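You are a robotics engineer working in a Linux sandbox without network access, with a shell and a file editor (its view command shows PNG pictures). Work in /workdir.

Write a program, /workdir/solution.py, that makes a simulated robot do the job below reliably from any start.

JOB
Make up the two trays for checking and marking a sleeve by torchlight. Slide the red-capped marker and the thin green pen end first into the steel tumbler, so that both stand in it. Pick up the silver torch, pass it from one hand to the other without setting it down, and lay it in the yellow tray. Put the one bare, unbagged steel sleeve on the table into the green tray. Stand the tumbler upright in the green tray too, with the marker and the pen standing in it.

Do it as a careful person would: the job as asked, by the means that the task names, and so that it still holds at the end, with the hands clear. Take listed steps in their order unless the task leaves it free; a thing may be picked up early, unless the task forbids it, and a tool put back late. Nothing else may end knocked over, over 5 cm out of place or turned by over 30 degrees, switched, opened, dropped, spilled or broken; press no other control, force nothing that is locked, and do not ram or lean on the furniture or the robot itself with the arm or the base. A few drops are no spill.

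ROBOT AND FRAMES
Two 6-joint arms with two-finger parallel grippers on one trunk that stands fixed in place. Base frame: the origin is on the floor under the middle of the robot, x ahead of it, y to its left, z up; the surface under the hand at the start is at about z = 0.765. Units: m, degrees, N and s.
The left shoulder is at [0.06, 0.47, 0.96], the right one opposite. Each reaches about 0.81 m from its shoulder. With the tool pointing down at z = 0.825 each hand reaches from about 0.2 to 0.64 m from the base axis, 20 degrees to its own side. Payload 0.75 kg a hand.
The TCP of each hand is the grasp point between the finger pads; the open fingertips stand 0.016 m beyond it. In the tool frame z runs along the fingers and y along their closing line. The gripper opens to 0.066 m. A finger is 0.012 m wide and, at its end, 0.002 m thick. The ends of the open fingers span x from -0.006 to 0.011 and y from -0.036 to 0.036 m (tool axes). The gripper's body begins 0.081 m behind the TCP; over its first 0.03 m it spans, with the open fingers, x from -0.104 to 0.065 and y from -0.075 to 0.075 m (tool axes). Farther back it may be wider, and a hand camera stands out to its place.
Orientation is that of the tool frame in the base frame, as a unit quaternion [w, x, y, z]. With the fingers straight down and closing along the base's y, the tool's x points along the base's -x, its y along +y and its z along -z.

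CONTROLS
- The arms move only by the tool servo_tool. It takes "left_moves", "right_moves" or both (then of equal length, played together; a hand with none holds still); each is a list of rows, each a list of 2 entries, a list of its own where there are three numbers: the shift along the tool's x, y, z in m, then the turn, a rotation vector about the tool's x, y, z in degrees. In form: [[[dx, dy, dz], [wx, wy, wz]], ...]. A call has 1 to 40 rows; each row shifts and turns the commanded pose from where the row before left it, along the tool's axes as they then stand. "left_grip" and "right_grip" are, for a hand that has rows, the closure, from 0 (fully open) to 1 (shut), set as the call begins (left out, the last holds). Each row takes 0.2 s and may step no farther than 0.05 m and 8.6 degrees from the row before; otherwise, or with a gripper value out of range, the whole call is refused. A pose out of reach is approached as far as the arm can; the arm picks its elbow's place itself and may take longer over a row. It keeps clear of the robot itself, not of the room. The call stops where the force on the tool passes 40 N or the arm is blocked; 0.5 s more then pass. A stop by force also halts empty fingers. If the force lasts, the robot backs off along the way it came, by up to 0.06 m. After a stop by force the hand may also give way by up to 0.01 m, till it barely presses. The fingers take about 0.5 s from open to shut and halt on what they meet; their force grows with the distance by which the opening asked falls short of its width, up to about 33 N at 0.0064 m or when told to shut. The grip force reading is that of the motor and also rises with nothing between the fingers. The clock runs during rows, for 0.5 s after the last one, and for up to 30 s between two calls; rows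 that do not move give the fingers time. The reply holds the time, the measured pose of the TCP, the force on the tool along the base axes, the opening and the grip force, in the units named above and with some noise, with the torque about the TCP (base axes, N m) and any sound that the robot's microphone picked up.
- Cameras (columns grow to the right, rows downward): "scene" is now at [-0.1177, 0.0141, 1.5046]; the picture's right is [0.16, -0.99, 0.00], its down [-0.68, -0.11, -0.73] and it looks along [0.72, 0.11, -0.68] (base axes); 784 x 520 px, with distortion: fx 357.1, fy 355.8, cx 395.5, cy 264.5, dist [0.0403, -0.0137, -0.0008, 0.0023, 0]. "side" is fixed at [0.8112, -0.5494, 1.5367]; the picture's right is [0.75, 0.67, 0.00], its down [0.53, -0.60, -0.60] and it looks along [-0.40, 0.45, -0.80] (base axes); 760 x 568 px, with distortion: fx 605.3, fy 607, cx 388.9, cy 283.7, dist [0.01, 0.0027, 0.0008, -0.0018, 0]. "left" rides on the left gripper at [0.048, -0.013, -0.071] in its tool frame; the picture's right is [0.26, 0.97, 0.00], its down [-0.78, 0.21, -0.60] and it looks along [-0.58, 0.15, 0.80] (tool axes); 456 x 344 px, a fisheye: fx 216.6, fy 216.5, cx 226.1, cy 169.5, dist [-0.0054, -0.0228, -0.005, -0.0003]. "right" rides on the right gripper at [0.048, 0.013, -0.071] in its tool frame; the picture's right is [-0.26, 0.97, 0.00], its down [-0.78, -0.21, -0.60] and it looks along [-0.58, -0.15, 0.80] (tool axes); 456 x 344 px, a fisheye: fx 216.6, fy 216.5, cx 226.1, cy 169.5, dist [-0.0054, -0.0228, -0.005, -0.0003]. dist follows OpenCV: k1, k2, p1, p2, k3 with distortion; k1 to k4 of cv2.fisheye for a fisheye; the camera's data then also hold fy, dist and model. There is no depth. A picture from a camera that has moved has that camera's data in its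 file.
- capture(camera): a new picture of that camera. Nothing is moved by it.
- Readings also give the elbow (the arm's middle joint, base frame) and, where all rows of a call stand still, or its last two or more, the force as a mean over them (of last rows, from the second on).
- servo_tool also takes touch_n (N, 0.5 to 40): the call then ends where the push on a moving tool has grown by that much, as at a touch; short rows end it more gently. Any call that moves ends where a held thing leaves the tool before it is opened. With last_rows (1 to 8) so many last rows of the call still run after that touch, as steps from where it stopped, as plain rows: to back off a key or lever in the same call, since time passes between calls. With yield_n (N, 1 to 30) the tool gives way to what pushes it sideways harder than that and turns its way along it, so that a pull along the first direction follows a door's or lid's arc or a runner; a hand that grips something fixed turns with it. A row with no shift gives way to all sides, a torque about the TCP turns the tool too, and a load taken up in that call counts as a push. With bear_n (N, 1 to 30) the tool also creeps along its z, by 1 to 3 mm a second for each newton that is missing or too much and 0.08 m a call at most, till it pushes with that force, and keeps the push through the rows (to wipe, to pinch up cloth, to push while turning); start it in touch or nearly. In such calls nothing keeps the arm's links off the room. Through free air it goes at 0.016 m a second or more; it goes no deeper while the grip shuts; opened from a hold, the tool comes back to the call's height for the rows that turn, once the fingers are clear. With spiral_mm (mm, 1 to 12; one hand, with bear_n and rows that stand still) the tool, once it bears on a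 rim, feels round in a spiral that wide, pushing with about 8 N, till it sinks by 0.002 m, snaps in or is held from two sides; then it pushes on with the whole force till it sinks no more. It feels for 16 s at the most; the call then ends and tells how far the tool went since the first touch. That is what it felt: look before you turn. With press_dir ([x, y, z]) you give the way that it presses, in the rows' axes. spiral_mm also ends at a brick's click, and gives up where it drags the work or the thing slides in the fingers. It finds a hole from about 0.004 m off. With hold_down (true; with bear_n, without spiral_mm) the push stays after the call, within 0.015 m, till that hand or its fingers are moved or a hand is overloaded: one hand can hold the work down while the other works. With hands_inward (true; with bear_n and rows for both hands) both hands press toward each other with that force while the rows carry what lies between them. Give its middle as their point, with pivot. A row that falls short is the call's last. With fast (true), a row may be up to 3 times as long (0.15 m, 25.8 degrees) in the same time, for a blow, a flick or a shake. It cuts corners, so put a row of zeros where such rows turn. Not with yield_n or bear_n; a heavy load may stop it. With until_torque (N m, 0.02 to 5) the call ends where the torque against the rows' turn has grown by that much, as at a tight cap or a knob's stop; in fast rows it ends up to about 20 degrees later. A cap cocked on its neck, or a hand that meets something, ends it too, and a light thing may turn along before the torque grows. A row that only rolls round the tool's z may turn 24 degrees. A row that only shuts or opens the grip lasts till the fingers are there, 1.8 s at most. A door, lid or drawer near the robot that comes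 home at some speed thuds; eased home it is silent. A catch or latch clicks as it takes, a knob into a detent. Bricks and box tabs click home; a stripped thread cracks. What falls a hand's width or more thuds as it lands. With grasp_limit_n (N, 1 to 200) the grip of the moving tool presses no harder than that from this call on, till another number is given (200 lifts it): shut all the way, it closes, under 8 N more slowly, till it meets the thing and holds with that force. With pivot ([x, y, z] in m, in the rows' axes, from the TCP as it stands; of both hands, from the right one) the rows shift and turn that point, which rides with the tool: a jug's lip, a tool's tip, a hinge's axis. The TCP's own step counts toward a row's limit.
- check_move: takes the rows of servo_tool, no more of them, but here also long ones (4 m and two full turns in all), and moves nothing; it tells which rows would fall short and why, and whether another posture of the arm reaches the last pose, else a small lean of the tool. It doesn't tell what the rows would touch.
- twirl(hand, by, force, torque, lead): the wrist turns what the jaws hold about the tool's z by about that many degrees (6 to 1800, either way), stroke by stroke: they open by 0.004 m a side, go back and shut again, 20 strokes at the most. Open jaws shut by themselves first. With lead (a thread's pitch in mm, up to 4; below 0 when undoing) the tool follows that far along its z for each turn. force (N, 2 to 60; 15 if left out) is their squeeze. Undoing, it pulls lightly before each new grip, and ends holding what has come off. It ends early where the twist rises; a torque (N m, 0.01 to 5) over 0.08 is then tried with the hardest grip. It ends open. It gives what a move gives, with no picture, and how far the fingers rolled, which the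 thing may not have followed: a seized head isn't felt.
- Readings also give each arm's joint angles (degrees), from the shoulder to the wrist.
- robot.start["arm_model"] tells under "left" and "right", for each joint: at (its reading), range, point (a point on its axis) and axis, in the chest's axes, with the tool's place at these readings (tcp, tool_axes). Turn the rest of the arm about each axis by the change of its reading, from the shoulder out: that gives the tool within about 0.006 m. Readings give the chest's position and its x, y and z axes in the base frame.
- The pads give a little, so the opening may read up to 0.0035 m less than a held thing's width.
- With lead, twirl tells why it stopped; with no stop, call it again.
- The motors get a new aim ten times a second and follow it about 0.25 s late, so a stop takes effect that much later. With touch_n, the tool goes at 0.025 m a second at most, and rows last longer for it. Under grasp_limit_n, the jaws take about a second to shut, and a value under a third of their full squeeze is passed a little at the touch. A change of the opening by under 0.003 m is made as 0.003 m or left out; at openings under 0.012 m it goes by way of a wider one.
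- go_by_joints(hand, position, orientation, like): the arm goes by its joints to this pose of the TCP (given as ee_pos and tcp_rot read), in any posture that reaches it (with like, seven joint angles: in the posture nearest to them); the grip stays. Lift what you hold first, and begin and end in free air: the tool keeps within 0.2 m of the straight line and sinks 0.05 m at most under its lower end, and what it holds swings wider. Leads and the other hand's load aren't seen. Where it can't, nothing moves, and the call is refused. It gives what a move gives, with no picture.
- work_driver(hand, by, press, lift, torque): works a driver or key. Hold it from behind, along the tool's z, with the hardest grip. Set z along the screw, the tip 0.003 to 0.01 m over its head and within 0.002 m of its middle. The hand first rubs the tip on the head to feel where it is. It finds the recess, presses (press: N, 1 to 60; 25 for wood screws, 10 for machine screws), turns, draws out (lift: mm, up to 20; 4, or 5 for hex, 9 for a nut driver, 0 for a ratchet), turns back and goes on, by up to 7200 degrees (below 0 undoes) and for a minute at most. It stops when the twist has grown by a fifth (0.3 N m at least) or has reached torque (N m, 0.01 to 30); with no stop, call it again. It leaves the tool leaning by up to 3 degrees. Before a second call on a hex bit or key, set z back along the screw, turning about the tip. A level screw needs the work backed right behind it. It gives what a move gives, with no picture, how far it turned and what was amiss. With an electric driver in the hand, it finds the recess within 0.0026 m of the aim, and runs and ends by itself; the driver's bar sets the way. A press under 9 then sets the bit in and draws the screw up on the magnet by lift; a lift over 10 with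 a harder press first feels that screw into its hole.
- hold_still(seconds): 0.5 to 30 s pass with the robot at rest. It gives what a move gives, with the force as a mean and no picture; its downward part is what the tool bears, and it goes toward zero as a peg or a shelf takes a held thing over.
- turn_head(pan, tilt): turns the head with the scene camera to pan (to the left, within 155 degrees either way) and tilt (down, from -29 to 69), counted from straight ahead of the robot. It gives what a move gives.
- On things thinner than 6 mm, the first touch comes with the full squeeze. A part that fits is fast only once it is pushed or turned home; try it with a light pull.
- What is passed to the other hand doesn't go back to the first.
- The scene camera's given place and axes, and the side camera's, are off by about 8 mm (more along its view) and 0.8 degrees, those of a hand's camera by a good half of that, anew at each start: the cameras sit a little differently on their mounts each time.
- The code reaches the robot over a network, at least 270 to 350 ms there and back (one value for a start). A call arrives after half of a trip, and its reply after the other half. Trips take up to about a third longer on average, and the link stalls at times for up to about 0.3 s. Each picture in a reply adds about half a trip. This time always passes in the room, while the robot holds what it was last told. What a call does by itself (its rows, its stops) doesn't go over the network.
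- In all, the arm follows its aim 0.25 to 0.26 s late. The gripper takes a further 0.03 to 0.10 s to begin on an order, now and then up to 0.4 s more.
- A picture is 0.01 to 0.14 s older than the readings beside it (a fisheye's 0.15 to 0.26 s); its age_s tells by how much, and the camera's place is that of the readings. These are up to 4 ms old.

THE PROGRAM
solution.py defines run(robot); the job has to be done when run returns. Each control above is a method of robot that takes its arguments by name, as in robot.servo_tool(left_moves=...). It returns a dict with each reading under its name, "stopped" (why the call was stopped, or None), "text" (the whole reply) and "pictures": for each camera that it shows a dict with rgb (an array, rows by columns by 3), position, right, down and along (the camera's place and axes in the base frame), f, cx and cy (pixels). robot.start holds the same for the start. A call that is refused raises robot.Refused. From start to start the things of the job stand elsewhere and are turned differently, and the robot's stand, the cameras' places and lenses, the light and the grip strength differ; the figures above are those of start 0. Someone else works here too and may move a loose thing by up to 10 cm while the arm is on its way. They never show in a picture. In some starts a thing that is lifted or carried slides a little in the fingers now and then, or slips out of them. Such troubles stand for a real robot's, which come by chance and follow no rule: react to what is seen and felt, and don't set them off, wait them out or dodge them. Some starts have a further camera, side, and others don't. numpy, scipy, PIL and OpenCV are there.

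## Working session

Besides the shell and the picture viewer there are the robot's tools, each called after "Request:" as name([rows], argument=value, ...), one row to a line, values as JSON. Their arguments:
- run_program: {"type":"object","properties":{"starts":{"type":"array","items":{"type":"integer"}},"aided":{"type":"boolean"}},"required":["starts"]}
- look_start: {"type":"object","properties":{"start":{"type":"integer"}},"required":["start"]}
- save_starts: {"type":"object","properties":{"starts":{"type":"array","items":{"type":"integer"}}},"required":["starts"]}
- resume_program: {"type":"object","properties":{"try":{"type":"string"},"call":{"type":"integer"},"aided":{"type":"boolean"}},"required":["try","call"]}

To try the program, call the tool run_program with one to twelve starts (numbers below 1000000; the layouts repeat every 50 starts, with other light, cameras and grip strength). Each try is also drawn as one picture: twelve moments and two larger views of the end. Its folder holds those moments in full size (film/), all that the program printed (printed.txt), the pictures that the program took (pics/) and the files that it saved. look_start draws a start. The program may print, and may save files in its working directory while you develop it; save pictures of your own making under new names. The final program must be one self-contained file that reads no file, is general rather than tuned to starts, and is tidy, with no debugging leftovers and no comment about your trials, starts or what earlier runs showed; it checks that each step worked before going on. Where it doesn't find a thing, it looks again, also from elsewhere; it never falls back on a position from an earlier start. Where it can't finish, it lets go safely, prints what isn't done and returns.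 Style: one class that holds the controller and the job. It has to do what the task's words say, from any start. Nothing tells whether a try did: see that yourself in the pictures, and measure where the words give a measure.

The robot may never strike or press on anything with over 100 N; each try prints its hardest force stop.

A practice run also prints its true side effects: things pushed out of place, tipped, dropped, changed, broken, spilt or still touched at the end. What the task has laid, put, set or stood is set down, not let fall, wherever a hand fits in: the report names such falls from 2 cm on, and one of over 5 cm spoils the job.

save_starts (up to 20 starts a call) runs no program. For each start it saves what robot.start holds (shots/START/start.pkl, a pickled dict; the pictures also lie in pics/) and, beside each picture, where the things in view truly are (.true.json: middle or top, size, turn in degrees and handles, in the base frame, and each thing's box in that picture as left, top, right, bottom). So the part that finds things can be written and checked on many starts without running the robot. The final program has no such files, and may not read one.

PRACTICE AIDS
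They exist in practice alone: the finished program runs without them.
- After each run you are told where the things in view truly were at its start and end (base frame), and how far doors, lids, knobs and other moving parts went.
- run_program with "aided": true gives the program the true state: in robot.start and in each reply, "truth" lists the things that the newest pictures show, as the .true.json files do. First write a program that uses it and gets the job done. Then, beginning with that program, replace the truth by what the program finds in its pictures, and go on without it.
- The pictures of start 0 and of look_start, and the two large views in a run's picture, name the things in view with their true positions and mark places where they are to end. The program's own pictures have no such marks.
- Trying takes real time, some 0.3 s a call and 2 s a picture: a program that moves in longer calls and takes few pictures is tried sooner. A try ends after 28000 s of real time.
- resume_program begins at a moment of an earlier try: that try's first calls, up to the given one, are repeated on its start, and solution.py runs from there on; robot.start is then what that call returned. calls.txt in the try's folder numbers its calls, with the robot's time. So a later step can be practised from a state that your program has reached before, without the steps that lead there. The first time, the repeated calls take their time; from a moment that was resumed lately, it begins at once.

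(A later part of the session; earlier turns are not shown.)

```bash
cd /workdir && ls && wc -l src/*.py && cat src/a_base.py src/b_shapes.py
```

```text
build.sh
ed.py
ev0.py
ev1.py
ev2.py
fit0.py
geo.py
hm.py
hm2.py
lg.sh
m1.txt
m2.txt
mock.py
mont.py
orc.py
pics
rp.py
runs
sh.sh
shots
sol.py
solution.py
src
start0
t.py
t2.py
tab.py
tab2.py
v
x1.py
x2.py
x3.py
   92 src/a_base.py
  190 src/b_shapes.py
  205 src/c_vision.py
  170 src/d_arms.py
  714 src/e_job.py
   75 src/z_dev.py
 1446 total
"""Make up the two trays: pens into the tumbler, torch into the yellow tray,
sleeve and tumbler into the green tray.

The head camera finds the things, the hand cameras measure them from close by,
and one Kalman filter keeps their places together with the errors of the head
and of both hands. Every grasp is chosen from many by reach and clearance.
"""
import itertools
from types import SimpleNamespace as Record

import cv2
import numpy as np
from scipy.spatial import cKDTree
from scipy.spatial.transform import Rotation

TABLE = 0.765
UP = np.array([0.0, 0.0, 1.0])
DEG = np.pi / 180
HANDS = ("left", "right")


# ---------------------------------------------------------------- geometry

def unit(v):
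    return v / (np.linalg.norm(v, axis=-1, keepdims=True) + 1e-12)


def vec(x, y, z):
    """Vectors from three parts that are broadcast against each other."""
    return np.stack(np.broadcast_arrays(x, y, z), -1).astype(float)


def turn(rotvec):
    """Rotation matrices of rotation vectors."""
    rotvec = np.asarray(rotvec, float)
    return Rotation.from_rotvec(rotvec.reshape(-1, 3)).as_matrix().reshape(rotvec.shape + (3,))


def turn_of(axes):
    """Rotation vectors of rotation matrices."""
    return Rotation.from_matrix(axes).as_rotvec()


def about_x(angle):
    return turn(vec(angle, 0, 0))


def about_y(angle):
    return turn(vec(0, angle, 0))


def about_z(angle):
    return turn(vec(0, 0, angle))


def pose(point, axes):
    """Homogeneous 4 x 4 poses."""
    point, axes = np.asarray(point, float), np.asarray(axes, float)
    out = np.zeros(np.broadcast_shapes(point.shape[:-1], axes.shape[:-2]) + (4, 4))
    out[..., :3, :3], out[..., :3, 3], out[..., 3, 3] = axes, point, 1
    return out


def inverse(poses):
    back = np.swapaxes(poses[..., :3, :3], -1, -2)
    return pose(-(back @ poses[..., :3, 3:])[..., 0], back)


def carry(poses, points):
    """Points (n, 3), given in the frame of each pose, in the outer frame."""
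    return points @ np.swapaxes(poses[..., :3, :3], -1, -2) + poses[..., None, :3, 3]


def shifted(poses, by):
    return pose(poses[..., :3, 3] + by, poses[..., :3, :3])


def twisted(at, twists):
    """Poses after twists: each a shift and a turn about the pose's origin, in the base axes."""
    return pose(at[..., :3, 3] + twists[..., :3], turn(twists[..., 3:]) @ at[..., :3, :3])


def alike(a, b, apart, angle):
    """Whether two poses differ by less than that distance and that angle."""
    return np.linalg.norm((a - b)[:3, 3]) < apart and np.linalg.norm(turn_of(a[:3, :3].T @ b[:3, :3])) < angle


def grid(*ranges):
    """All combinations of the values, one array for each range."""
    return [part.ravel() for part in np.meshgrid(*ranges, indexing="ij")]


# ------------------------------------------------------------------ shapes
# Round things have their axis along their own z. Lying ones have their origin
# in the middle, standing ones under their foot. Tints name colour channels.

STEEL, GREEN, YELLOW, RED, DARK, BRIGHT, BUSY = range(7)
TRAYS, PENS = ("green tray", "yellow tray"), ("marker", "pen")
TRAY_RIM, TRAY_FOOT, TRAY_HEIGHT, TRAY_FLOOR = (0.095, 0.060), (0.091, 0.056), 0.035, 0.002
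TUMBLER_HEIGHT, TUMBLER_FLOOR = 0.097, 0.004
SOLID = -1.0


def edges(points, along, face_a, face_b, outward, crease, tint):
    """Edge marks between two faces. A crease shows when either face does, any
    other edge only where it is the outline. The tint lies on the inner side."""
    parts = np.broadcast_arrays(points, along, face_a, face_b, outward)
    return np.hstack([*parts, np.tile([crease, tint], (len(points), 1))])


def circle(count):
    angle = (np.arange(count) + 0.5) * 2 * np.pi / count
    return vec(np.cos(angle), np.sin(angle), 0)


def ring(z, radius, count, kind, facing=1, tint=STEEL, slope=0.0):
    """A circle: an 'end' or 'rim' of the body, a 'band' on it, or a 'bore' in it."""
    radial = circle(count)
    points, along, wall, face = radius * radial + z * UP, np.cross(UP, radial), radial - slope * UP, facing * UP
    if kind == "band":
        return edges(points, along, wall, wall, face, 1, tint)
    if kind == "bore":
        return edges(points, along, -wall, -wall, radial, 1, tint)
    return edges(points, along, wall, face, radial + face, kind == "rim", tint)


def line(start, end, count, face, outward, tint):
    points = np.linspace(start, end, count + 2)[1:-1]
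    return edges(points, unit(np.subtract(end, start)), face, face, outward, 1, tint)


def flank(start, end, count, tint=STEEL):
    """Outline marks on both sides of a round body, between two (z, radius)."""
    slope = (end[1] - start[1]) / (end[0] - start[0])
    return [(z, radius, slope, side, tint)
            for z, radius in np.linspace(start, end, count + 2)[1:-1] for side in (-1, 1)]


def spots(points, tint, weight):
    """Points that show a tint (weight above zero) or do not (below), sharing the weight."""
    return [(*point, tint, weight / len(points)) for point in points]


def axial(start, end, count, x=0.0, ys=(0.0,)):
    """Points in rows along a thing's axis."""
    return vec(*grid([x], ys, np.linspace(start, end, count)))


def shape(fixed, flanks=(), tinted=(), telling=(), walls=((0, 0, 0), (0, 0, 0)), lie=None, period=360,
          cue=None, sure=(0.6, 0.6)):
    """telling: spots that only serve to tell the thing from others. walls: rows of z, inner and outer
    radius. lie: height of the origin and pitch of the axis, for a thing that lies. period: the turn
    after which it looks the same. cue: a tint that shows within so far of its origin.
    sure: the agreements from which on it counts as seen, at its known place and in a search."""
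    walls = np.array(walls, float)
    heights = np.linspace(walls[0, 0], walls[-1, 0], 2 + int(np.ptp(walls[:, 0]) / 0.012))
    around = circle(8 if walls[0, 1] == SOLID else 16)
    skin = np.vstack([np.interp(z, walls[:, 0], walls[:, 2]) * around + z * UP for z in heights])
    rest = np.eye(4) if lie is None else pose(lie[0] * UP, about_y(np.pi / 2 - lie[1]))
    marked = dict(fixed=np.vstack(fixed), flanks=np.reshape(flanks, (-1, 5)), period=period, cue=cue)
    sought = Record(**marked, spots=np.reshape([*tinted, *telling], (-1, 5)), sure=sure[1])
    return Record(**marked, spots=np.reshape(tinted, (-1, 5)), sure=sure[0], sought=sought,
                  walls=walls, skin=skin, rest=rest)


def tray_shape(tint):
    fixed, tinted = [], []
    for axis, sign in itertools.product((0, 1), (-1, 1)):
        out, run = sign * np.eye(3)[axis], np.eye(3)[1 - axis]
        wall = out - UP * (TRAY_RIM[axis] - TRAY_FOOT[axis]) / TRAY_HEIGHT
        for half, z, face in ((TRAY_RIM, TRAY_HEIGHT, UP), (TRAY_FOOT, 0.0, -UP)):
            steps = np.linspace(-1, 1, (12, 20)[axis])[:, None] * (half[1 - axis] - 0.014)
            fixed.append(edges(half[axis] * out + steps * run + z * UP, run, wall, face, out + face, 0, tint))
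        for gap, weight in ((-0.012, 0.08), (0.012, -0.08)):
            middle, reach = (TRAY_RIM[axis] + gap) * out + TRAY_HEIGHT * UP, (TRAY_RIM[1 - axis] - 0.015) * run
            tinted += spots(np.linspace(middle - reach, middle + reach, 5 + 2 * axis), tint, weight)
    walls = [(z, half[1] - 0.003, half[1]) for z, half in ((0, TRAY_FOOT), (TRAY_HEIGHT, TRAY_RIM))]
    form = shape(fixed, tinted=tinted, walls=walls, period=180, cue=(tint, 0.03), sure=(0.45, 0.5))
    form.skin = form.fixed[:, :3]
    return form


def switch_edges():
    corners = vec(-0.0162, [-0.005, 0.005, 0.005, -0.005], [-0.003, -0.003, 0.014, 0.014])
    return [line(a, b, 3, (-1, 0, 0), (a + b) / 2 - corners.mean(0), DARK)
            for a, b in zip(corners, np.roll(corners, 1, 0))]


def finger_edges(side):
    """The outline of an open finger as its hand's camera sees it, in the tool's frame."""
    corners = np.array([(-0.0208, 0.0383, -0.040), (-0.0013, 0.033, 0.0145), (0.0081, 0.033, 0.0145),
                        (0.0081, 0.0356, 0.0145), (0.0141, 0.047, -0.014)]) * (1, side, 1)
    return [line(corners[0], corners[1], 18, (1, -side, 0), (0, -side, 0), DARK),
            line(corners[1], corners[2], 4, (1, -side, -1), UP, DARK),
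            line(corners[3], corners[4], 10, (1, 0, 0), (1, 0, 1), DARK)]


OPEN_FINGERS = shape(finger_edges(-1) + finger_edges(1))
SHAPES = {
    "green tray": tray_shape(GREEN),
    "yellow tray": tray_shape(YELLOW),
    "marker": shape(
        [ring(-0.0675, 0.007, 12, "end", -1, RED), ring(-0.0595, 0.008, 12, "band", 1, RED),
         ring(0.0205, 0.009, 12, "band", -1, RED), ring(0.0672, 0.006, 12, "end", 1, RED)],
        flank((-0.058, 0.0085), (0.019, 0.0085), 9) + flank((0.02, 0.009), (0.066, 0.009), 7, RED),
        spots(axial(0.027, 0.061, 8), RED, 0.35) + spots(axial(-0.0645, -0.0625, 2), RED, 0.1)
        + spots(axial(-0.045, 0.008, 4), RED, -0.2),
        walls=[(-0.0675, SOLID, 0.0085), (0.0675, SOLID, 0.009)], lie=(0.009, 0.0), cue=(RED, 0.04),
        sure=(0.4, 0.42)),
    "tumbler": shape(
        [ring(TUMBLER_HEIGHT, 0.037, 44, "rim"), ring(0.002, 0.026, 20, "end", -1, slope=0.11)],
        flank((0.004, 0.027), (0.080, 0.033), 9),
        telling=spots(axial(0.03, 0.09, 3), STEEL, -0.2) + spots(0.02 * circle(6) + 0.04 * UP, BUSY, -0.3),
        walls=[(0, 0.025, 0.027), (0.080, 0.0315, 0.033), (TUMBLER_HEIGHT, 0.034, 0.037)],
        period=0, cue=(BUSY, 0.045), sure=(0.35, 0.4)),
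    "torch": shape(
        [ring(-0.083, 0.013, 14, "end", -1), ring(-0.063, 0.0145, 10, "band"), ring(0.054, 0.0215, 10, "band"),
         ring(0.063, 0.022, 14, "band"), ring(0.082, 0.022, 18, "rim")] + switch_edges(),
        flank((-0.083, 0.0148), (0.024, 0.0142), 14) + flank((0.024, 0.0142), (0.044, 0.0215), 3)
        + flank((0.044, 0.0215), (0.082, 0.022), 5),
        spots(axial(0.002, 0.009, 3, -0.0162), DARK, 0.08),
        spots(axial(-0.07, 0.07, 5), STEEL, -0.3)
        + spots(axial(-0.07, -0.015, 5, -0.009), BRIGHT, 0.06) + spots(axial(0.03, 0.072, 4, -0.013), BRIGHT, 0.06)
        + spots(axial(-0.1, 0.1, 5, ys=(-0.036, 0.036)), BUSY, -0.1)
        + spots(axial(-0.102, 0.107, 2, ys=(-0.016, 0, 0.016)), BUSY, -0.15),
        walls=[(-0.0835, SOLID, 0.0148), (0.024, SOLID, 0.0142), (0.044, SOLID, 0.0215), (0.0835, SOLID, 0.022)],
        lie=(0.0187, 3 * DEG), cue=(BUSY, 0.012), sure=(0.25, 0.2)),
    "sleeve": shape(
        [ring(0.035, 0.033, 36, "rim"), ring(0.0, 0.033, 28, "end", -1), ring(0.020, 0.021, 24, "bore", slope=0.6)],
        flank((0.0, 0.033), (0.035, 0.033), 3),
        telling=spots(0.027 * circle(6) + 0.03 * UP, STEEL, -0.3) + spots(0.008 * circle(6) + 0.022 * UP, BUSY, -0.3)
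        + spots(0.008 * circle(6) + 0.022 * UP, BRIGHT, -0.3) + spots(0.052 * circle(12) + 0.017 * UP, BUSY, -0.2),
        walls=[(0, 0.021, 0.033), (0.020, 0.021, 0.033), (0.035, 0.028, 0.033)], period=0, cue=(BUSY, 0.03),
        sure=(0.35, 0.25)),
    "pen": shape(
        [ring(-0.061, 0.0035, 8, "end", -1, GREEN), ring(0.020, 0.005, 10, "band", 1, GREEN),
         ring(0.053, 0.0045, 10, "band", 1, DARK), ring(-0.0125, 0.005, 8, "band", 1, GREEN),
         ring(-0.0105, 0.005, 8, "band", -1, GREEN)],
        flank((-0.06, 0.005), (0.02, 0.005), 11, GREEN) + flank((0.02, 0.005), (0.053, 0.005), 5, DARK),
        spots(axial(-0.057, 0.016, 10), GREEN, 0.25) + spots(axial(0.026, 0.048, 4), DARK, 0.1)
        + spots(axial(-0.05, 0.05, 3, ys=(-0.014, 0.014)), GREEN, -0.3) + spots(axial(0.028, 0.07, 4), GREEN, -0.15),
        walls=[(-0.071, SOLID, 0.003), (-0.06, SOLID, 0.0055), (0.053, SOLID, 0.005), (0.071, SOLID, 0.001)],
        lie=(0.005, 0.0), cue=(GREEN, 0.015), sure=(0.3, 0.33)),
}


def outline(form, eye):
    """A shape's edge marks as seen from eye (m, 3), all in the shape's frame:
    points, unit steps outward across the edge, visibility and tints."""
    fixed, eye = form.fixed, eye[:, None]
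    points = np.broadcast_to(fixed[:, :3], (len(eye), len(fixed), 3))
    rays = unit(points - eye)
    face_a, face_b = ((rays * fixed[:, k:k + 3]).sum(-1) < 0 for k in (6, 9))
    shown = np.where(fixed[:, 15] > 0, face_a | face_b, face_a ^ face_b)
    across = np.cross(rays, fixed[:, 3:6])
    shown &= (across ** 2).sum(-1) > 0.1
    across *= np.sign((across * fixed[:, 12:15]).sum(-1, keepdims=True))

    z, radius, slope, side, tint = form.flanks.T
    cosine = (radius + slope * (eye[..., 2] - z)) / (np.hypot(eye[..., 0], eye[..., 1]) + 1e-9)
    angle = np.arctan2(eye[..., 1], eye[..., 0]) + side * np.arccos(np.clip(cosine, -1, 1))
    cos, sin = np.cos(angle), np.sin(angle)
    return (np.concatenate([points, vec(radius * cos, radius * sin, z)], 1),
            unit(np.concatenate([across, vec(cos, sin, -slope)], 1)),
            np.concatenate([shown, abs(cosine) < 0.8], 1), np.r_[fixed[:, 16], tint].astype(int))


def resting(name, x, y, yaw, level=TABLE):
    """Poses of a thing that rests on a surface at that level."""
    return pose(vec(x, y, level), about_z(yaw)) @ SHAPES[name].rest


def distance(name, at, points):
    """How far the points are from the walls of a thing at that pose; below zero inside them."""
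    x, y, z = np.moveaxis((points - at[:3, 3]) @ at[:3, :3], -1, 0)
    radial = np.maximum(abs(x) - TRAY_RIM[0] + TRAY_RIM[1], abs(y)) if name in TRAYS else np.hypot(x, y)
    heights, inner, outer = SHAPES[name].walls.T
    aside = np.maximum(radial - np.interp(z, heights, outer), np.interp(z, heights, inner) - radial)
    beyond = np.maximum(heights[0] - z, z - heights[-1])
    return np.hypot(np.maximum(aside, 0), np.maximum(beyond, 0)) + np.minimum(np.maximum(aside, beyond), 0)
```

```bash
cd /workdir && cat src/c_vision.py
```

```text
# ------------------------------------------------------------------ vision

def camera_pose(picture):
    return pose(picture["position"], np.array([picture["right"], picture["down"], picture["along"]]).T)


def pixels(lens, points):
    """Pixel places of points in the camera's frame; far outside if it cannot see them."""
    x, y, z = np.moveaxis(points, -1, 0)
    k = lens["dist"]
    if lens["model"] == "fisheye":
        aside = np.hypot(x, y) + 1e-12
        angle = np.minimum(np.arctan2(aside, z), 1.4)
        a2 = angle * angle
        scale = angle * (1 + a2 * (k[0] + a2 * (k[1] + a2 * (k[2] + a2 * k[3])))) / aside
        x, y = x * scale, y * scale
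    else:
        z = np.maximum(z, 0.55 * np.hypot(x, y))
        x, y = x / z, y / z
        r2 = x * x + y * y
        scale = 1 + r2 * (k[0] + r2 * (k[1] + r2 * k[4]))
        x, y = (x * scale + 2 * k[2] * x * y + k[3] * (r2 + 2 * x * x),
                y * scale + k[2] * (r2 + 2 * y * y) + 2 * k[3] * x * y)
    return np.stack([lens["f"] * x + lens["cx"], lens["fy"] * y + lens["cy"]], -1).astype(np.float32)


def sample(image, places):
    """Interpolated values at pixel places (m, n, 2); zero outside the picture."""
    return cv2.remap(image, places, None, cv2.INTER_LINEAR)


def lens_mask(picture):
    """One where the picture is usable, else zero."""
    free = np.zeros(picture["rgb"].shape[:2], np.float32)
    free[3:-3, 3:-3] = 1
    if picture["model"] == "fisheye":
        rows, columns = np.indices(free.shape)
        free[np.hypot(columns - picture["cx"], rows - picture["cy"]) > picture["f"]] = 0
    return free


def analyse(picture):
    """A view: the picture with its tint channels and edge directions."""
    rgb = cv2.GaussianBlur(picture["rgb"].astype(np.float32), (0, 0), 0.7)
    grey = (rgb.max(2) > 70) & (rgb.max(2) < 235) & (rgb.min(2) > 0.6 * rgb.max(2))
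    cast = np.median(rgb[grey] / rgb[grey].mean(1, keepdims=True), 0) if grey.any() else np.ones(3)
    rgb = rgb / cast.astype(np.float32)
    (r, g, b), top, tone = np.moveaxis(rgb, -1, 0), rgb.max(2) + 10, np.sqrt(rgb + 10)
    window = 51 if picture["model"] == "fisheye" else 25
    around = cv2.medianBlur(np.minimum(top, 255).astype(np.uint8), window)
    lightest = cv2.dilate(around, np.ones((window, window), np.uint8))
    detail = tone - 0.8 * cv2.GaussianBlur(tone, (0, 0), 2.5)
    gx, gy = (cv2.Sobel(detail, cv2.CV_32F, dx, 1 - dx, scale=1 / 8) for dx in (1, 0))
    xx, yy, xy = (gx * gx).mean(2), (gy * gy).mean(2), (gx * gy).mean(2)
    floor = max(0.12, 2.5 * float(np.sqrt(np.percentile((xx + yy)[grey], 35))) if grey.any() else 0)
    field = np.dstack([xx - yy, 2 * xy]) / (xx + yy + floor ** 2)[..., None]
    tints = np.clip([(g - np.maximum(r, b)) / top / 0.24 - 0.2,
                     (np.minimum(r, g) - b) / top / 0.4 - 0.4,
                     (r - g - np.maximum(g - b, 0)) / top / 0.32 - 0.3,
                     (0.72 - top / lightest) / 0.25,
                     (rgb.min(2) + 10 - np.minimum(around, 225)) / 30 - 0.2,
                     (xx + yy) / (xx + yy + 4 * floor ** 2)], 0, 1).astype(np.float32)
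    return Record(lens=picture, tone=tone, tints=tints, field=field, floor=floor, free=lens_mask(picture),
                  blurred={}, pose=camera_pose(picture))


def hide(view, points, margin=4):
    """Leave out the part of the view that the convex hull of these points covers."""
    local = carry(inverse(view.pose), points)
    local = local[unit(local)[:, 2] > 0.1]
    if len(local) > 2:
        hull = cv2.convexHull(pixels(view.lens, local).round().astype(np.int32))
        cv2.fillConvexPoly(view.free, hull, 0)
        cv2.polylines(view.free, [hull], True, 0, 2 * margin)


def layers(view, blur):
    """Edge directions and tints, spread by that many pixels."""
    if blur not in view.blurred:
        field, tints = view.field, np.dstack(view.tints)
        if blur:
            field = cv2.GaussianBlur(field, (0, 0), blur) * (1 + 0.15 * blur)
            tints = cv2.GaussianBlur(tints, (0, 0), blur)
            tints[..., :BUSY - 1] = np.minimum(tints[..., :BUSY - 1] * (1 + 0.3 * blur), 1)
        view.blurred[blur] = field, tints
    return view.blurred[blur]


def agreement(view, form, poses, blur=0, partial=False):
    """How well the view shows the shape at each pose (1 at best), and what part of it is in view.
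    A full score takes half of the outline in view, or a quarter if partial."""
    if len(poses) > 1500:
        parts = [agreement(view, form, poses[k:k + 1500], blur, partial) for k in range(0, len(poses), 1500)]
        return tuple(np.concatenate(part) for part in zip(*parts))
    field, tints = layers(view, blur)
    local = inverse(view.pose) @ poses
    points, across, shown, _ = outline(form, inverse(local)[:, :3, 3])
    places = pixels(view.lens, carry(local, points))
    du, dv = np.moveaxis(unit(pixels(view.lens, carry(local, points + 0.001 * across)) - places), -1, 0)
    found = sample(field, places)
    weight = shown * sample(view.free, places)
    total = (weight * (found[..., 0] * (du * du - dv * dv) + found[..., 1] * 2 * du * dv)).sum(1)
    share = weight.sum(1) / np.maximum(shown.sum(1), 1)
    score = total / np.maximum(weight.sum(1), (0.25 if partial else 0.5) * shown.sum(1) + 1)
    if len(form.spots):
        places = pixels(view.lens, carry(local, form.spots[:, :3]))
        found, tint, weight = sample(tints, places), form.spots[:, 3].astype(int), form.spots[:, 4]
        value = np.where(tint == STEEL, found[..., :3].max(-1), found[:, np.arange(len(tint)), tint - 1])
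        missing, weight = np.where(weight > 0, 1 - value, value), abs(weight) * sample(view.free, places)
        score = score - (weight * missing).sum(1) / np.maximum(weight.sum(1) / abs(form.spots[:, 4]).sum(), 0.3)
    return score, share


def pixel_size(view, point):
    return np.linalg.norm(point - view.pose[:3, 3]) / view.lens["f"]


def marks(view, form, at):
    """The shape's edge marks that show at that pose: points (shape's frame), ways across
    (base axes), tints, and the size of a pixel at each."""
    points, across, shown, tint = outline(form, carry(inverse(at), view.pose[None, :3, 3]))
    points, across = points[shown], across[shown] @ at[:3, :3].T
    size = np.linalg.norm(carry(at, points) - view.pose[:3, 3], axis=1) / view.lens["f"]
    return points, across, tint[shown[0]], size


def leverage(points, across, at):
    """How far each mark moves across its edge for each part of a twist of the pose."""
    return np.hstack([across, np.cross(points @ at[:3, :3].T, across)])


def measure_edges(view, form, at, reach):
    """Look for each edge mark of the shape at that pose, up to reach pixels aside. Gives the
    marks that are found, the ways across, how far off they are seen, and their weights."""
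    points, across, tint, size = marks(view, form, at)
    steps = np.arange(-reach - 2, reach + 2.1, 0.5)
    rails = carry(at, points)[:, None] + (size[:, None] * steps)[..., None] * across[:, None]
    places = pixels(view.lens, carry(inverse(view.pose), rails))
    tone, steps = sample(view.tone, places), steps[4:-4]
    strength = np.linalg.norm(tone[:, 5:-3] - tone[:, 3:-5], axis=-1) / np.sqrt(3)
    colour = sample(layers(view, 0)[1], places)[np.arange(len(tint)), :, tint - 1]
    strength *= np.where(tint[:, None] == STEEL, 1, np.clip(2 * (colour[:, :-8] - colour[:, 8:]), 0, 1))
    peak = (strength * np.exp(-0.7 * (steps / reach) ** 2)).argmax(1)
    inner = np.clip(peak, 1, len(steps) - 2)
    before, top, after = (strength[np.arange(len(peak)), inner + k] for k in (-1, 0, 1))
    offset = steps[inner] + 0.5 * np.clip((after - before) / np.maximum(2 * (2 * top - before - after), 1e-6), -1, 1)
    good = (peak == inner) & (top > 1.5 * view.floor) & (sample(view.free, places).min(1) > 0.9)
    weight = np.where(tint == STEEL, 0.6, 1.0) / size
    return points[good], across[good], (offset * size)[good], weight[good]


def fit(view, form, at, spread, partial=False):
    """The shape's pose in the view, near the expected one. spread: rows of twists, each of one
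    standard deviation. Also gives what the picture says of the twist from the expected pose."""
    points, across, _, size = marks(view, form, at)
    effect = leverage(points, across, at) @ spread.T / size[:, None]
    power, mix = np.linalg.eigh(2 * effect.T @ effect / len(points))
    spread, reach = mix.T @ spread, np.sqrt(np.maximum(power, 1e-9))
    chance, kept, level, count = np.random.default_rng(0), np.zeros((1, len(spread))), 1.3 * reach.max(), 3000
    while True:
        steps = chance.normal(size=(count, len(spread))) * np.minimum(1.3, level / reach)
        tries = np.vstack([kept, kept[np.arange(count) % len(kept)] + steps])
        score, _ = agreement(view, form, twisted(at, tries @ spread), int(np.clip(level / 2, 0, 4)), partial)
        kept = tries[np.argsort(0.006 * (tries ** 2).sum(1) - score)[:12]]
        if level < 1:
            break
        level, count = min(level / 2, 6), 500

    amount = kept[0]
    for aside in (4, 3, 2.5):
        now = twisted(at, amount @ spread)
        points, across, offset, weight = measure_edges(view, form, now, aside)
        rows = leverage(points, across, now) * weight[:, None]
        wanted = offset * weight + rows @ (amount @ spread)
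        for _ in range(4):
            trust = rows.T / (1 + (wanted - rows @ (amount @ spread)) ** 2)
            info, pull = trust @ rows, trust @ wanted
            amount = np.linalg.solve(spread @ info @ spread.T + np.eye(len(spread)), spread @ pull)
    now = twisted(at, amount @ spread)
    score, share = agreement(view, form, np.stack([now, twisted(at, kept[0] @ spread)]), 0, partial)
    return Record(pose=now, score=score.mean(), share=share[0], info=info, pull=pull, strain=np.linalg.norm(amount))


def promising(view, form, points):
    """Which of these points are in view and have the shape's cue near them."""
    tint, reach = form.cue
    plain = (view.tints[tint - 1] * view.free < 0.2).astype(np.uint8)
    local = carry(inverse(view.pose), points)
    places = pixels(view.lens, local)[None]
    aside = sample(cv2.distanceTransform(plain, cv2.DIST_L2, 3), places)[0]
    return (aside * np.linalg.norm(local, axis=1) / view.lens["f"] < reach) & (sample(lens_mask(view.lens), places)[0] > 0.5)


def search(view, form, poses, step, count=6):
    """The best fits, the best first, among poses of a resting thing on a grid of that step."""
    size = pixel_size(view, poses[:, :3, 3].mean(0))
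    score, _ = agreement(view, form, poses, int(np.clip(round(step / size / 2), 1, 4)))
    spread = np.diag([step, step, 0.5 * size, 0, 0, 0.12 * (form.period > 0)])
    fits = []
    while len(fits) < count and score.max() > 0:
        best = poses[score.argmax()]
        fits.append(fit(view, form, best, spread))
        near = np.linalg.norm(poses[:, :3, 3] - best[:3, 3], axis=1) < 2.5 * step
        score[near & (poses[:, :3, 2] @ best[:3, 2] > 0.8)] = -1
    return sorted(fits, key=lambda found: -found.score)
```

```bash
cd /workdir && cat src/d_arms.py src/z_dev.py
```

```text
# -------------------------------------------------------------------- arms
# Joints count as on the right arm. Costs are pure numbers: 0 is easy, 1 a little awkward.

IMPOSSIBLE = 30.0
SHOULDER = {"left": np.array([0.06, 0.47, 0.96]), "right": np.array([0.06, -0.47, 0.96])}
UPPER_ARM, ELBOW_OFFSET, FOREARM, TOOL = 0.3059, np.arctan2(0.06, 0.3), 0.3, 0.1997
LOWEST, HIGHEST = DEG * np.array([[-120, -95, 39, -170, 10, -170], [120, 69, 152, 170, 123, 170]])
LEEWAY = DEG * np.array([10, 8, 25, 25, 25, 25])
DOWN = np.diag([-1.0, 1.0, -1.0])
# Weight and friction leave each joint this far beyond its command, after it rose or fell.
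LAG_RISING, LAG_FALLING = DEG * np.array([[-0.13, 0.35, -0.05, -0.15, -0.15, -0.2], [0.13, 2.3, 0.7, 0.18, 0.3, 0.2]])

WIDEST, PAD_X, TIP_Z = 0.066, 0.003, 0.016
# Sections of a finger: z, x from and to, y from and to beyond half the opening.
FINGER = np.array([(-0.081, -0.027, 0.031, 0.006, 0.030), (-0.052, -0.026, 0.031, 0.006, 0.030),
                   (-0.040, -0.021, 0.020, 0.005, 0.027), (-0.014, -0.0115, 0.0145, 0.003, 0.015),
                   (TIP_Z, -0.002, 0.009, 0.0, 0.003)])
FINGER_CORNERS = np.array([(np.interp(z, *FINGER[:, [0, x]].T), np.interp(z, *FINGER[:, [0, y]].T), z)
                           for z in TIP_Z - np.array([0, 6, 13, 21, 30, 39, 48, 56, 68, 82, 97]) / 1000
                           for x in (1, 2) for y in (3, 4)])
HAND_BODY = np.vstack([vec(*grid((-0.022, 0.022), np.linspace(-0.075, 0.075, 7), (-0.081, -0.113))),
                       vec(*grid((0.045, 0.067), (-0.024, 0, 0.024), (-0.067,))),
                       vec(*grid((-0.104, -0.08, -0.055), (-0.023, 0.023), (-0.087, -0.135))),
                       *(0.04 * circle(6) + z * UP for z in (-0.15, -0.2, -0.24))])


def other(hand):
    return HANDS[1 - HANDS.index(hand)]


def forward(hand, angles):
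    """The tool's poses at these joint angles."""
    swing, lift, bend, roll, pitch, spin = np.moveaxis(angles, -1, 0)
    upper_arm, forearm = about_z(swing) @ about_y(lift + ELBOW_OFFSET), about_z(swing) @ about_y(lift + bend)
    axes = forearm @ about_z(roll) @ about_y(pitch) @ about_z(spin)
    return pose(SHOULDER[hand] + UPPER_ARM * upper_arm[..., 2] + FOREARM * forearm[..., 2] + TOOL * axes[..., 2], axes)


def joints(hand, poses):
    """Joint angles for poses of the tool, with the elbow up; out of reach, those of a stretched arm."""
    x, y, z = np.moveaxis(poses[..., :3, 3] - TOOL * poses[..., :3, 2] - SHOULDER[hand], -1, 0)
    span = np.clip(np.sqrt(x * x + y * y + z * z), 0.05, UPPER_ARM + FOREARM - 1e-4)
    swing, slope = np.arctan2(y, x), np.arctan2(np.hypot(x, y), z)
    lift = slope - np.arccos((UPPER_ARM ** 2 + span ** 2 - FOREARM ** 2) / (2 * UPPER_ARM * span)) - ELBOW_OFFSET
    fall = slope + np.arccos((FOREARM ** 2 + span ** 2 - UPPER_ARM ** 2) / (2 * FOREARM * span))
    wrist = about_y(-fall) @ about_z(-swing) @ poses[..., :3, :3]
    return np.stack([swing, lift, fall - lift, np.arctan2(wrist[..., 1, 2], wrist[..., 0, 2]),
                     np.arccos(np.clip(wrist[..., 2, 2], -1, 1)), np.arctan2(wrist[..., 2, 1], -wrist[..., 2, 0])], -1)


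def joint_cost(angles):
    """The cost of being near the ends of the joints' ranges."""
    margin = np.minimum(angles - LOWEST, HIGHEST - angles) / LEEWAY
    return (2 * np.clip(1 - margin, 0, 3) ** 2 + IMPOSSIBLE * (margin < 0)).sum(-1)


def pinch_cost(room, margin):
    """The cost of passing with less room than the margin."""
    return 4 * np.clip(1 - room / margin, 0, 2) ** 2 + IMPOSSIBLE * (room < 0)


def finger_points(side, gap):
    return (FINGER_CORNERS + np.multiply.outer(gap, (0, 0.5, 0))[..., None, :]) * (1, side, 1)


def hand_points(gap):
    """Points on the hand, in the tool's frame, for each opening."""
    body = np.broadcast_to(HAND_BODY, np.shape(gap) + HAND_BODY.shape)
    return np.concatenate([finger_points(-1, gap), finger_points(1, gap), body], -2)


def backed(poses, by):
    """Poses of the tool drawn back along its fingers."""
    return shifted(poses, -by * poses[..., :3, 2])


def between(values, places, marks=None):
    """Rows interpolated at these places; the given rows stand at marks, or evenly from 0 to 1."""
    marks = np.linspace(0, 1, len(values)) if marks is None else marks
    return np.stack([np.interp(places, marks, column) for column in values.T], -1)


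def row_steps(poses):
    """The shifts and the turns (degrees) from each pose to the next, in its own axes."""
    steps = inverse(poses[:-1]) @ poses[1:]
    return steps[:, :3, 3], turn_of(steps[:, :3, :3]) / DEG


def cheapest(costs, dear_costs, batch=150, most=3000):
    """The index and total of the best option. dear_costs(indices) is asked only where it may matter."""
    order, best, total = np.argsort(costs)[:most], None, IMPOSSIBLE
    for first in range(0, len(order), batch):
        some = order[first:first + batch]
        some = some[costs[some] < total]
        if not len(some):
            break
        totals = costs[some] + dear_costs(some)
        if totals.min() < total:
            best, total = some[totals.argmin()], totals.min()
    return best, total


# ------------------------------------------------------------------ grasps
# A grasp is a pose of the tool in the thing's frame, with the opening before it and a cost.

def grasp_set(point, axes, depth, gap, cost):
    """Grasps that have the point on the pads' middle line, that deep behind the fingertips."""
    poses = pose(point, axes) @ pose(vec(-PAD_X, 0, depth - TIP_Z), np.eye(3))
    return Record(poses=poses, gap=gap + 0 * cost, cost=cost)


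def along_axis(name, place, facing, tilt, roll):
    """Tool axes and points for grasps across a lying thing, at a place on its axis."""
    axes = about_z(roll) @ about_y(-np.pi / 2) @ about_z(np.pi * (facing < 0)) @ about_y(tilt) @ DOWN
    return vec(0, 0, place), axes


def pen_grasps(name):
    """Near one end, with the fingertips at the table and the other end on the camera's side."""
    end, tilt, spare = grid((-1, 1), DEG * np.array([0, 10, 18, 26]), (0.012, 0.018, 0.026))
    radius, length = SHAPES[name].rest[2, 3], SHAPES[name].walls[-1, 0]
    depth = (min(radius + 0.001, 0.008) - 0.0055 * np.sin(tilt)) / np.cos(tilt)
    cost = 0.4 * abs(tilt - 18 * DEG) / (10 * DEG) + 30 * (0.026 - spare)
    return grasp_set(*along_axis(name, end * (length - 0.024), end, tilt, 0 * tilt), depth, 2 * radius + spare, cost)


def torch_grasps(places, rolls):
    place, facing, tilt, roll = grid(places, (-1, 1), DEG * np.array([-38, -27, -14, 0, 14, 27, 38]), rolls)
    depth = (0.015 - 0.0055 * abs(np.sin(tilt))) / np.cos(tilt)
    return grasp_set(*along_axis("torch", place, facing, tilt, roll), depth, 0.052, 3 * tilt ** 2)


def wall_grasps(radius, height, depth, taper, gap):
    """One finger inside and one outside the wall, whose top is at that radius and height."""
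    around, facing, tilt = grid(np.arange(24) * 15 * DEG, (-1, 1), DEG * np.array([-42, -33, -22, -10, 0, 10, 22, 33, 42]))
    frame = pose(0 * UP, about_z(around)) @ pose((0, radius, height), about_x(-taper))
    grasps = grasp_set(0 * UP, about_z(np.pi * (facing < 0)) @ about_y(tilt) @ DOWN, depth, gap, 4 * tilt ** 2)
    grasps.poses = frame @ grasps.poses
    return grasps


GRASPS = {"marker": pen_grasps("marker"), "pen": pen_grasps("pen"), "torch": torch_grasps([0.011], [0.0]),
          "sleeve": wall_grasps(0.027, 0.035, 0.024, 0.0, 0.034),
          "tumbler": wall_grasps(0.0345, TUMBLER_HEIGHT, 0.022, 6 * DEG, 0.026)}
GRIP_WIDTHS = {"marker": (0.011, 0.024), "pen": (0.003, 0.016), "torch": (0.022, 0.034),
               "sleeve": (0.002, 0.022), "tumbler": (0.0, 0.009)}
TAKE_OVER = torch_grasps([-0.026], DEG * np.array([-130, -112, 112, 130]))


def in_tumbler(name, foot, towards, lean, end):
    """Poses of a pen in the tumbler's frame: its lower end at foot, leaning towards that
    bearing, with its own z up (end 1) or down (end -1)."""
    axes = about_z(towards) @ about_y(lean)
    flip = np.where(np.reshape(end, (-1, 1, 1)) > 0, about_z(np.pi), about_y(np.pi))
    return pose(foot + TUMBLER_FLOOR * UP + SHAPES[name].walls[-1, 0] * axes[..., 2], axes @ flip)


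def stances(name):
    """The ways in which a pen may stand in the tumbler."""
    radius = SHAPES[name].rest[2, 3]
    feet = (0.024 - radius) * np.vstack([0 * UP, circle(6) / 2, circle(12)])
    tops = (0.035 - radius) * np.vstack([0 * UP, circle(6) / 3, circle(14) * 2 / 3, circle(28)])
    foot, top, end = grid(np.arange(len(feet)), np.arange(len(tops)), (-1, 1))
    x, y, _ = (tops[top] - feet[foot]).T
    return in_tumbler(name, feet[foot], np.arctan2(y, x), np.arctan2(np.hypot(x, y), TUMBLER_HEIGHT - TUMBLER_FLOOR), end)


STANCES = {name: stances(name) for name in PENS}


# ================= development tail
import pickle, time, traceback
STAGE = "all"
NAMES={'marker pen':'marker','pen':'pen','torch':'torch','bare steel sleeve':'sleeve','steel tumbler':'tumbler','green bore-ok tray':'green tray','yellow sample tray':'yellow tray'}
_fit=fit; FITS=[]
def fit(view,form,at,spread,partial=False):
    f=_fit(view,form,at,spread,partial); FITS.append((form,at,f)); return f
def r1(v,k=1): return np.round(np.asarray(v,float),k).tolist()
class Spy:
    def __init__(s,robot): s._r=robot; s.n=0; s.truth={}; s.start=robot.start; s.Refused=robot.Refused
    def __getattr__(s,k):
        f=getattr(s._r,k)
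        def g(**kw):
            s.n+=1; r=f(**kw)
            if k=='capture': s.truth={NAMES[t['name']]:t for t in r.get('truth') or [] if t['name'] in NAMES and 'centre' in t}
            return r
        return g
class Dev(Job):
    def __init__(s,robot):
        s.out=open('log.txt','w'); s.rec=[]; s.t0=time.time(); super().__init__(Spy(robot))
    def log(s,*a): print(f'[{s.robot.n}]',*a,*([round(time.time()-s.t0),round(time.process_time()),s.reading['time_s']] if a[0]=='=====' else []),file=s.out,flush=True)
    def rep(s,tag,hand,goal):
        t=s.tool(hand); s.log(tag,hand,r1(goal[:3,3],3),'err',r1((t-goal)[:3,3]*1000),r1(turn_of(t[:3,:3]@goal[:3,:3].T)/DEG),'q',r1(joints(hand,s.read_pose(hand))/DEG,0),'F',s.reading[hand+'_contact_force'],'w',s.opening(hand),s.reading[hand+'_grasp_force'])
    def slide(s,hand,goal,*a,**k):
        try: super().slide(hand,goal,*a,**k)
        finally: s.rep('slide',hand,goal)
    def travel(s,hand,goal,*a,**k):
        try: super().travel(hand,goal,*a,**k)
        finally: s.rep('travel',hand,goal)
    def set_grip(s,hand,gap):
        super().set_grip(hand,gap); s.log('grip',hand,round(gap,3),'->',s.opening(hand),s.reading[hand+'_grasp_force'])
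    def command(s,hand,rows,gap=None):
        try: super().command(hand,rows,gap)
        except Setback as e: s.log('STOP',e); raise
    def plan_pick(s,hand,name,goal):
        p=super().plan_pick(hand,name,goal); s.log('plan_pick',hand,name,goal,p and (round(p.cost,2),'gap',p.gap,'z',r1(p.end[:3,2],2))); return p
    def recover(s):
        s.log('RECOVER',traceback.format_exc().strip().split('\n')[-1]); super().recover()
    def take_view(s,camera):
        s.v=super().take_view(camera); return s.v
    def look(s,camera,*wanted):
        before=pickle.dumps({k:getattr(s,k) for k in('reading','state','cov','resting','held','standing','mount','last_posture','torch_taker','evidence') if k!='reading' or 'pictures' not in s.reading or not s.reading['pictures']})
        del FITS[:]; seen=super().look(camera,*wanted); v=s.v; T=s.robot.truth
        s.rec.append(dict(n=s.robot.n,camera=camera,wanted=wanted,before=before,pic={k:x for k,x in v.lens.items() if k!='rgb'},truth=T,seen=seen,tool={h:s.tool(h) for h in HANDS},at={n:s.pose_of(n) for n in s.known()},pose=v.pose))
        e=s.state[s.part[camera]]; s.log('LOOK',camera,wanted[:2],'d',r1(e[:3]*1000),'e',r1(e[3:]/DEG))
        im=cv2.resize(v.lens['rgb'][...,::-1],None,fx=2,fy=2,interpolation=cv2.INTER_CUBIC); m=cv2.resize(v.clear,None,fx=2,fy=2,interpolation=cv2.INTER_NEAREST)==0; im[m,0]=im[m,0]//2+50
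        for n in SHAPES:
            F=[f for form,at,f in FITS if form is SHAPES[n] or form is SHAPES[n].sought]
            if not F and n not in s.standing: continue
            txt=''
            if n in s.known():
                at=s.pose_of(n); c=carry(at,np.array([[0,0,SHAPES[n].walls[[0,-1],0].mean()]]))[0]
                if n in T: txt=f"est-true {r1((c-T[n]['centre'])*1000)} tilt {T[n].get('tilt')}"
                if n in s.held: h=s.held[n].pose; txt+=f' held {r1(h[:3,3]*1000)} axis {r1(h[:3,2],3)}'
                P=marks(v,SHAPES[n],at)[0]
                for u in pixels(v.lens,carry(inverse(v.pose)@at,P)): cv2.circle(im,tuple((((u+.5)*2-.5)*8).round().astype(int).tolist()),8,(255,0,255) if n in seen else (0,255,255),-1,cv2.LINE_AA,3)
            s.log('    ',n,'ok' if n in seen else 'MISS',[(round(float(f.score),2),round(float(f.share),2),round(float(f.strain),1)) for f in (F if len(F)<3 else F[:1]+sorted(F[1:-1],key=lambda f:-f.score)[:2]+F[-1:])],txt)
        cv2.imwrite(f'o{s.robot.n:03d}_{camera}.jpg',im)
        return seen
    def locate(s,names):
        if STAGE=='snap':
            s.reading=s.robot.turn_head(pan=0,tilt=48); s.robot.capture(camera='scene'); raise SystemExit
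        super().locate(names)
        if STAGE=='survey': raise SystemExit
    def deliver(s,name):
        s.log('=====',name); super().deliver(name)
        if STAGE==name: raise SystemExit
def run(robot):
    j=Dev(robot)
    try: j.run()
    except SystemExit: pass
    except Exception: j.log(traceback.format_exc()); print(traceback.format_exc()[-700:])
    pickle.dump(j.rec,open('rec.pkl','wb')); j.log('time',j.reading['time_s'],time.time()-j.t0)
```

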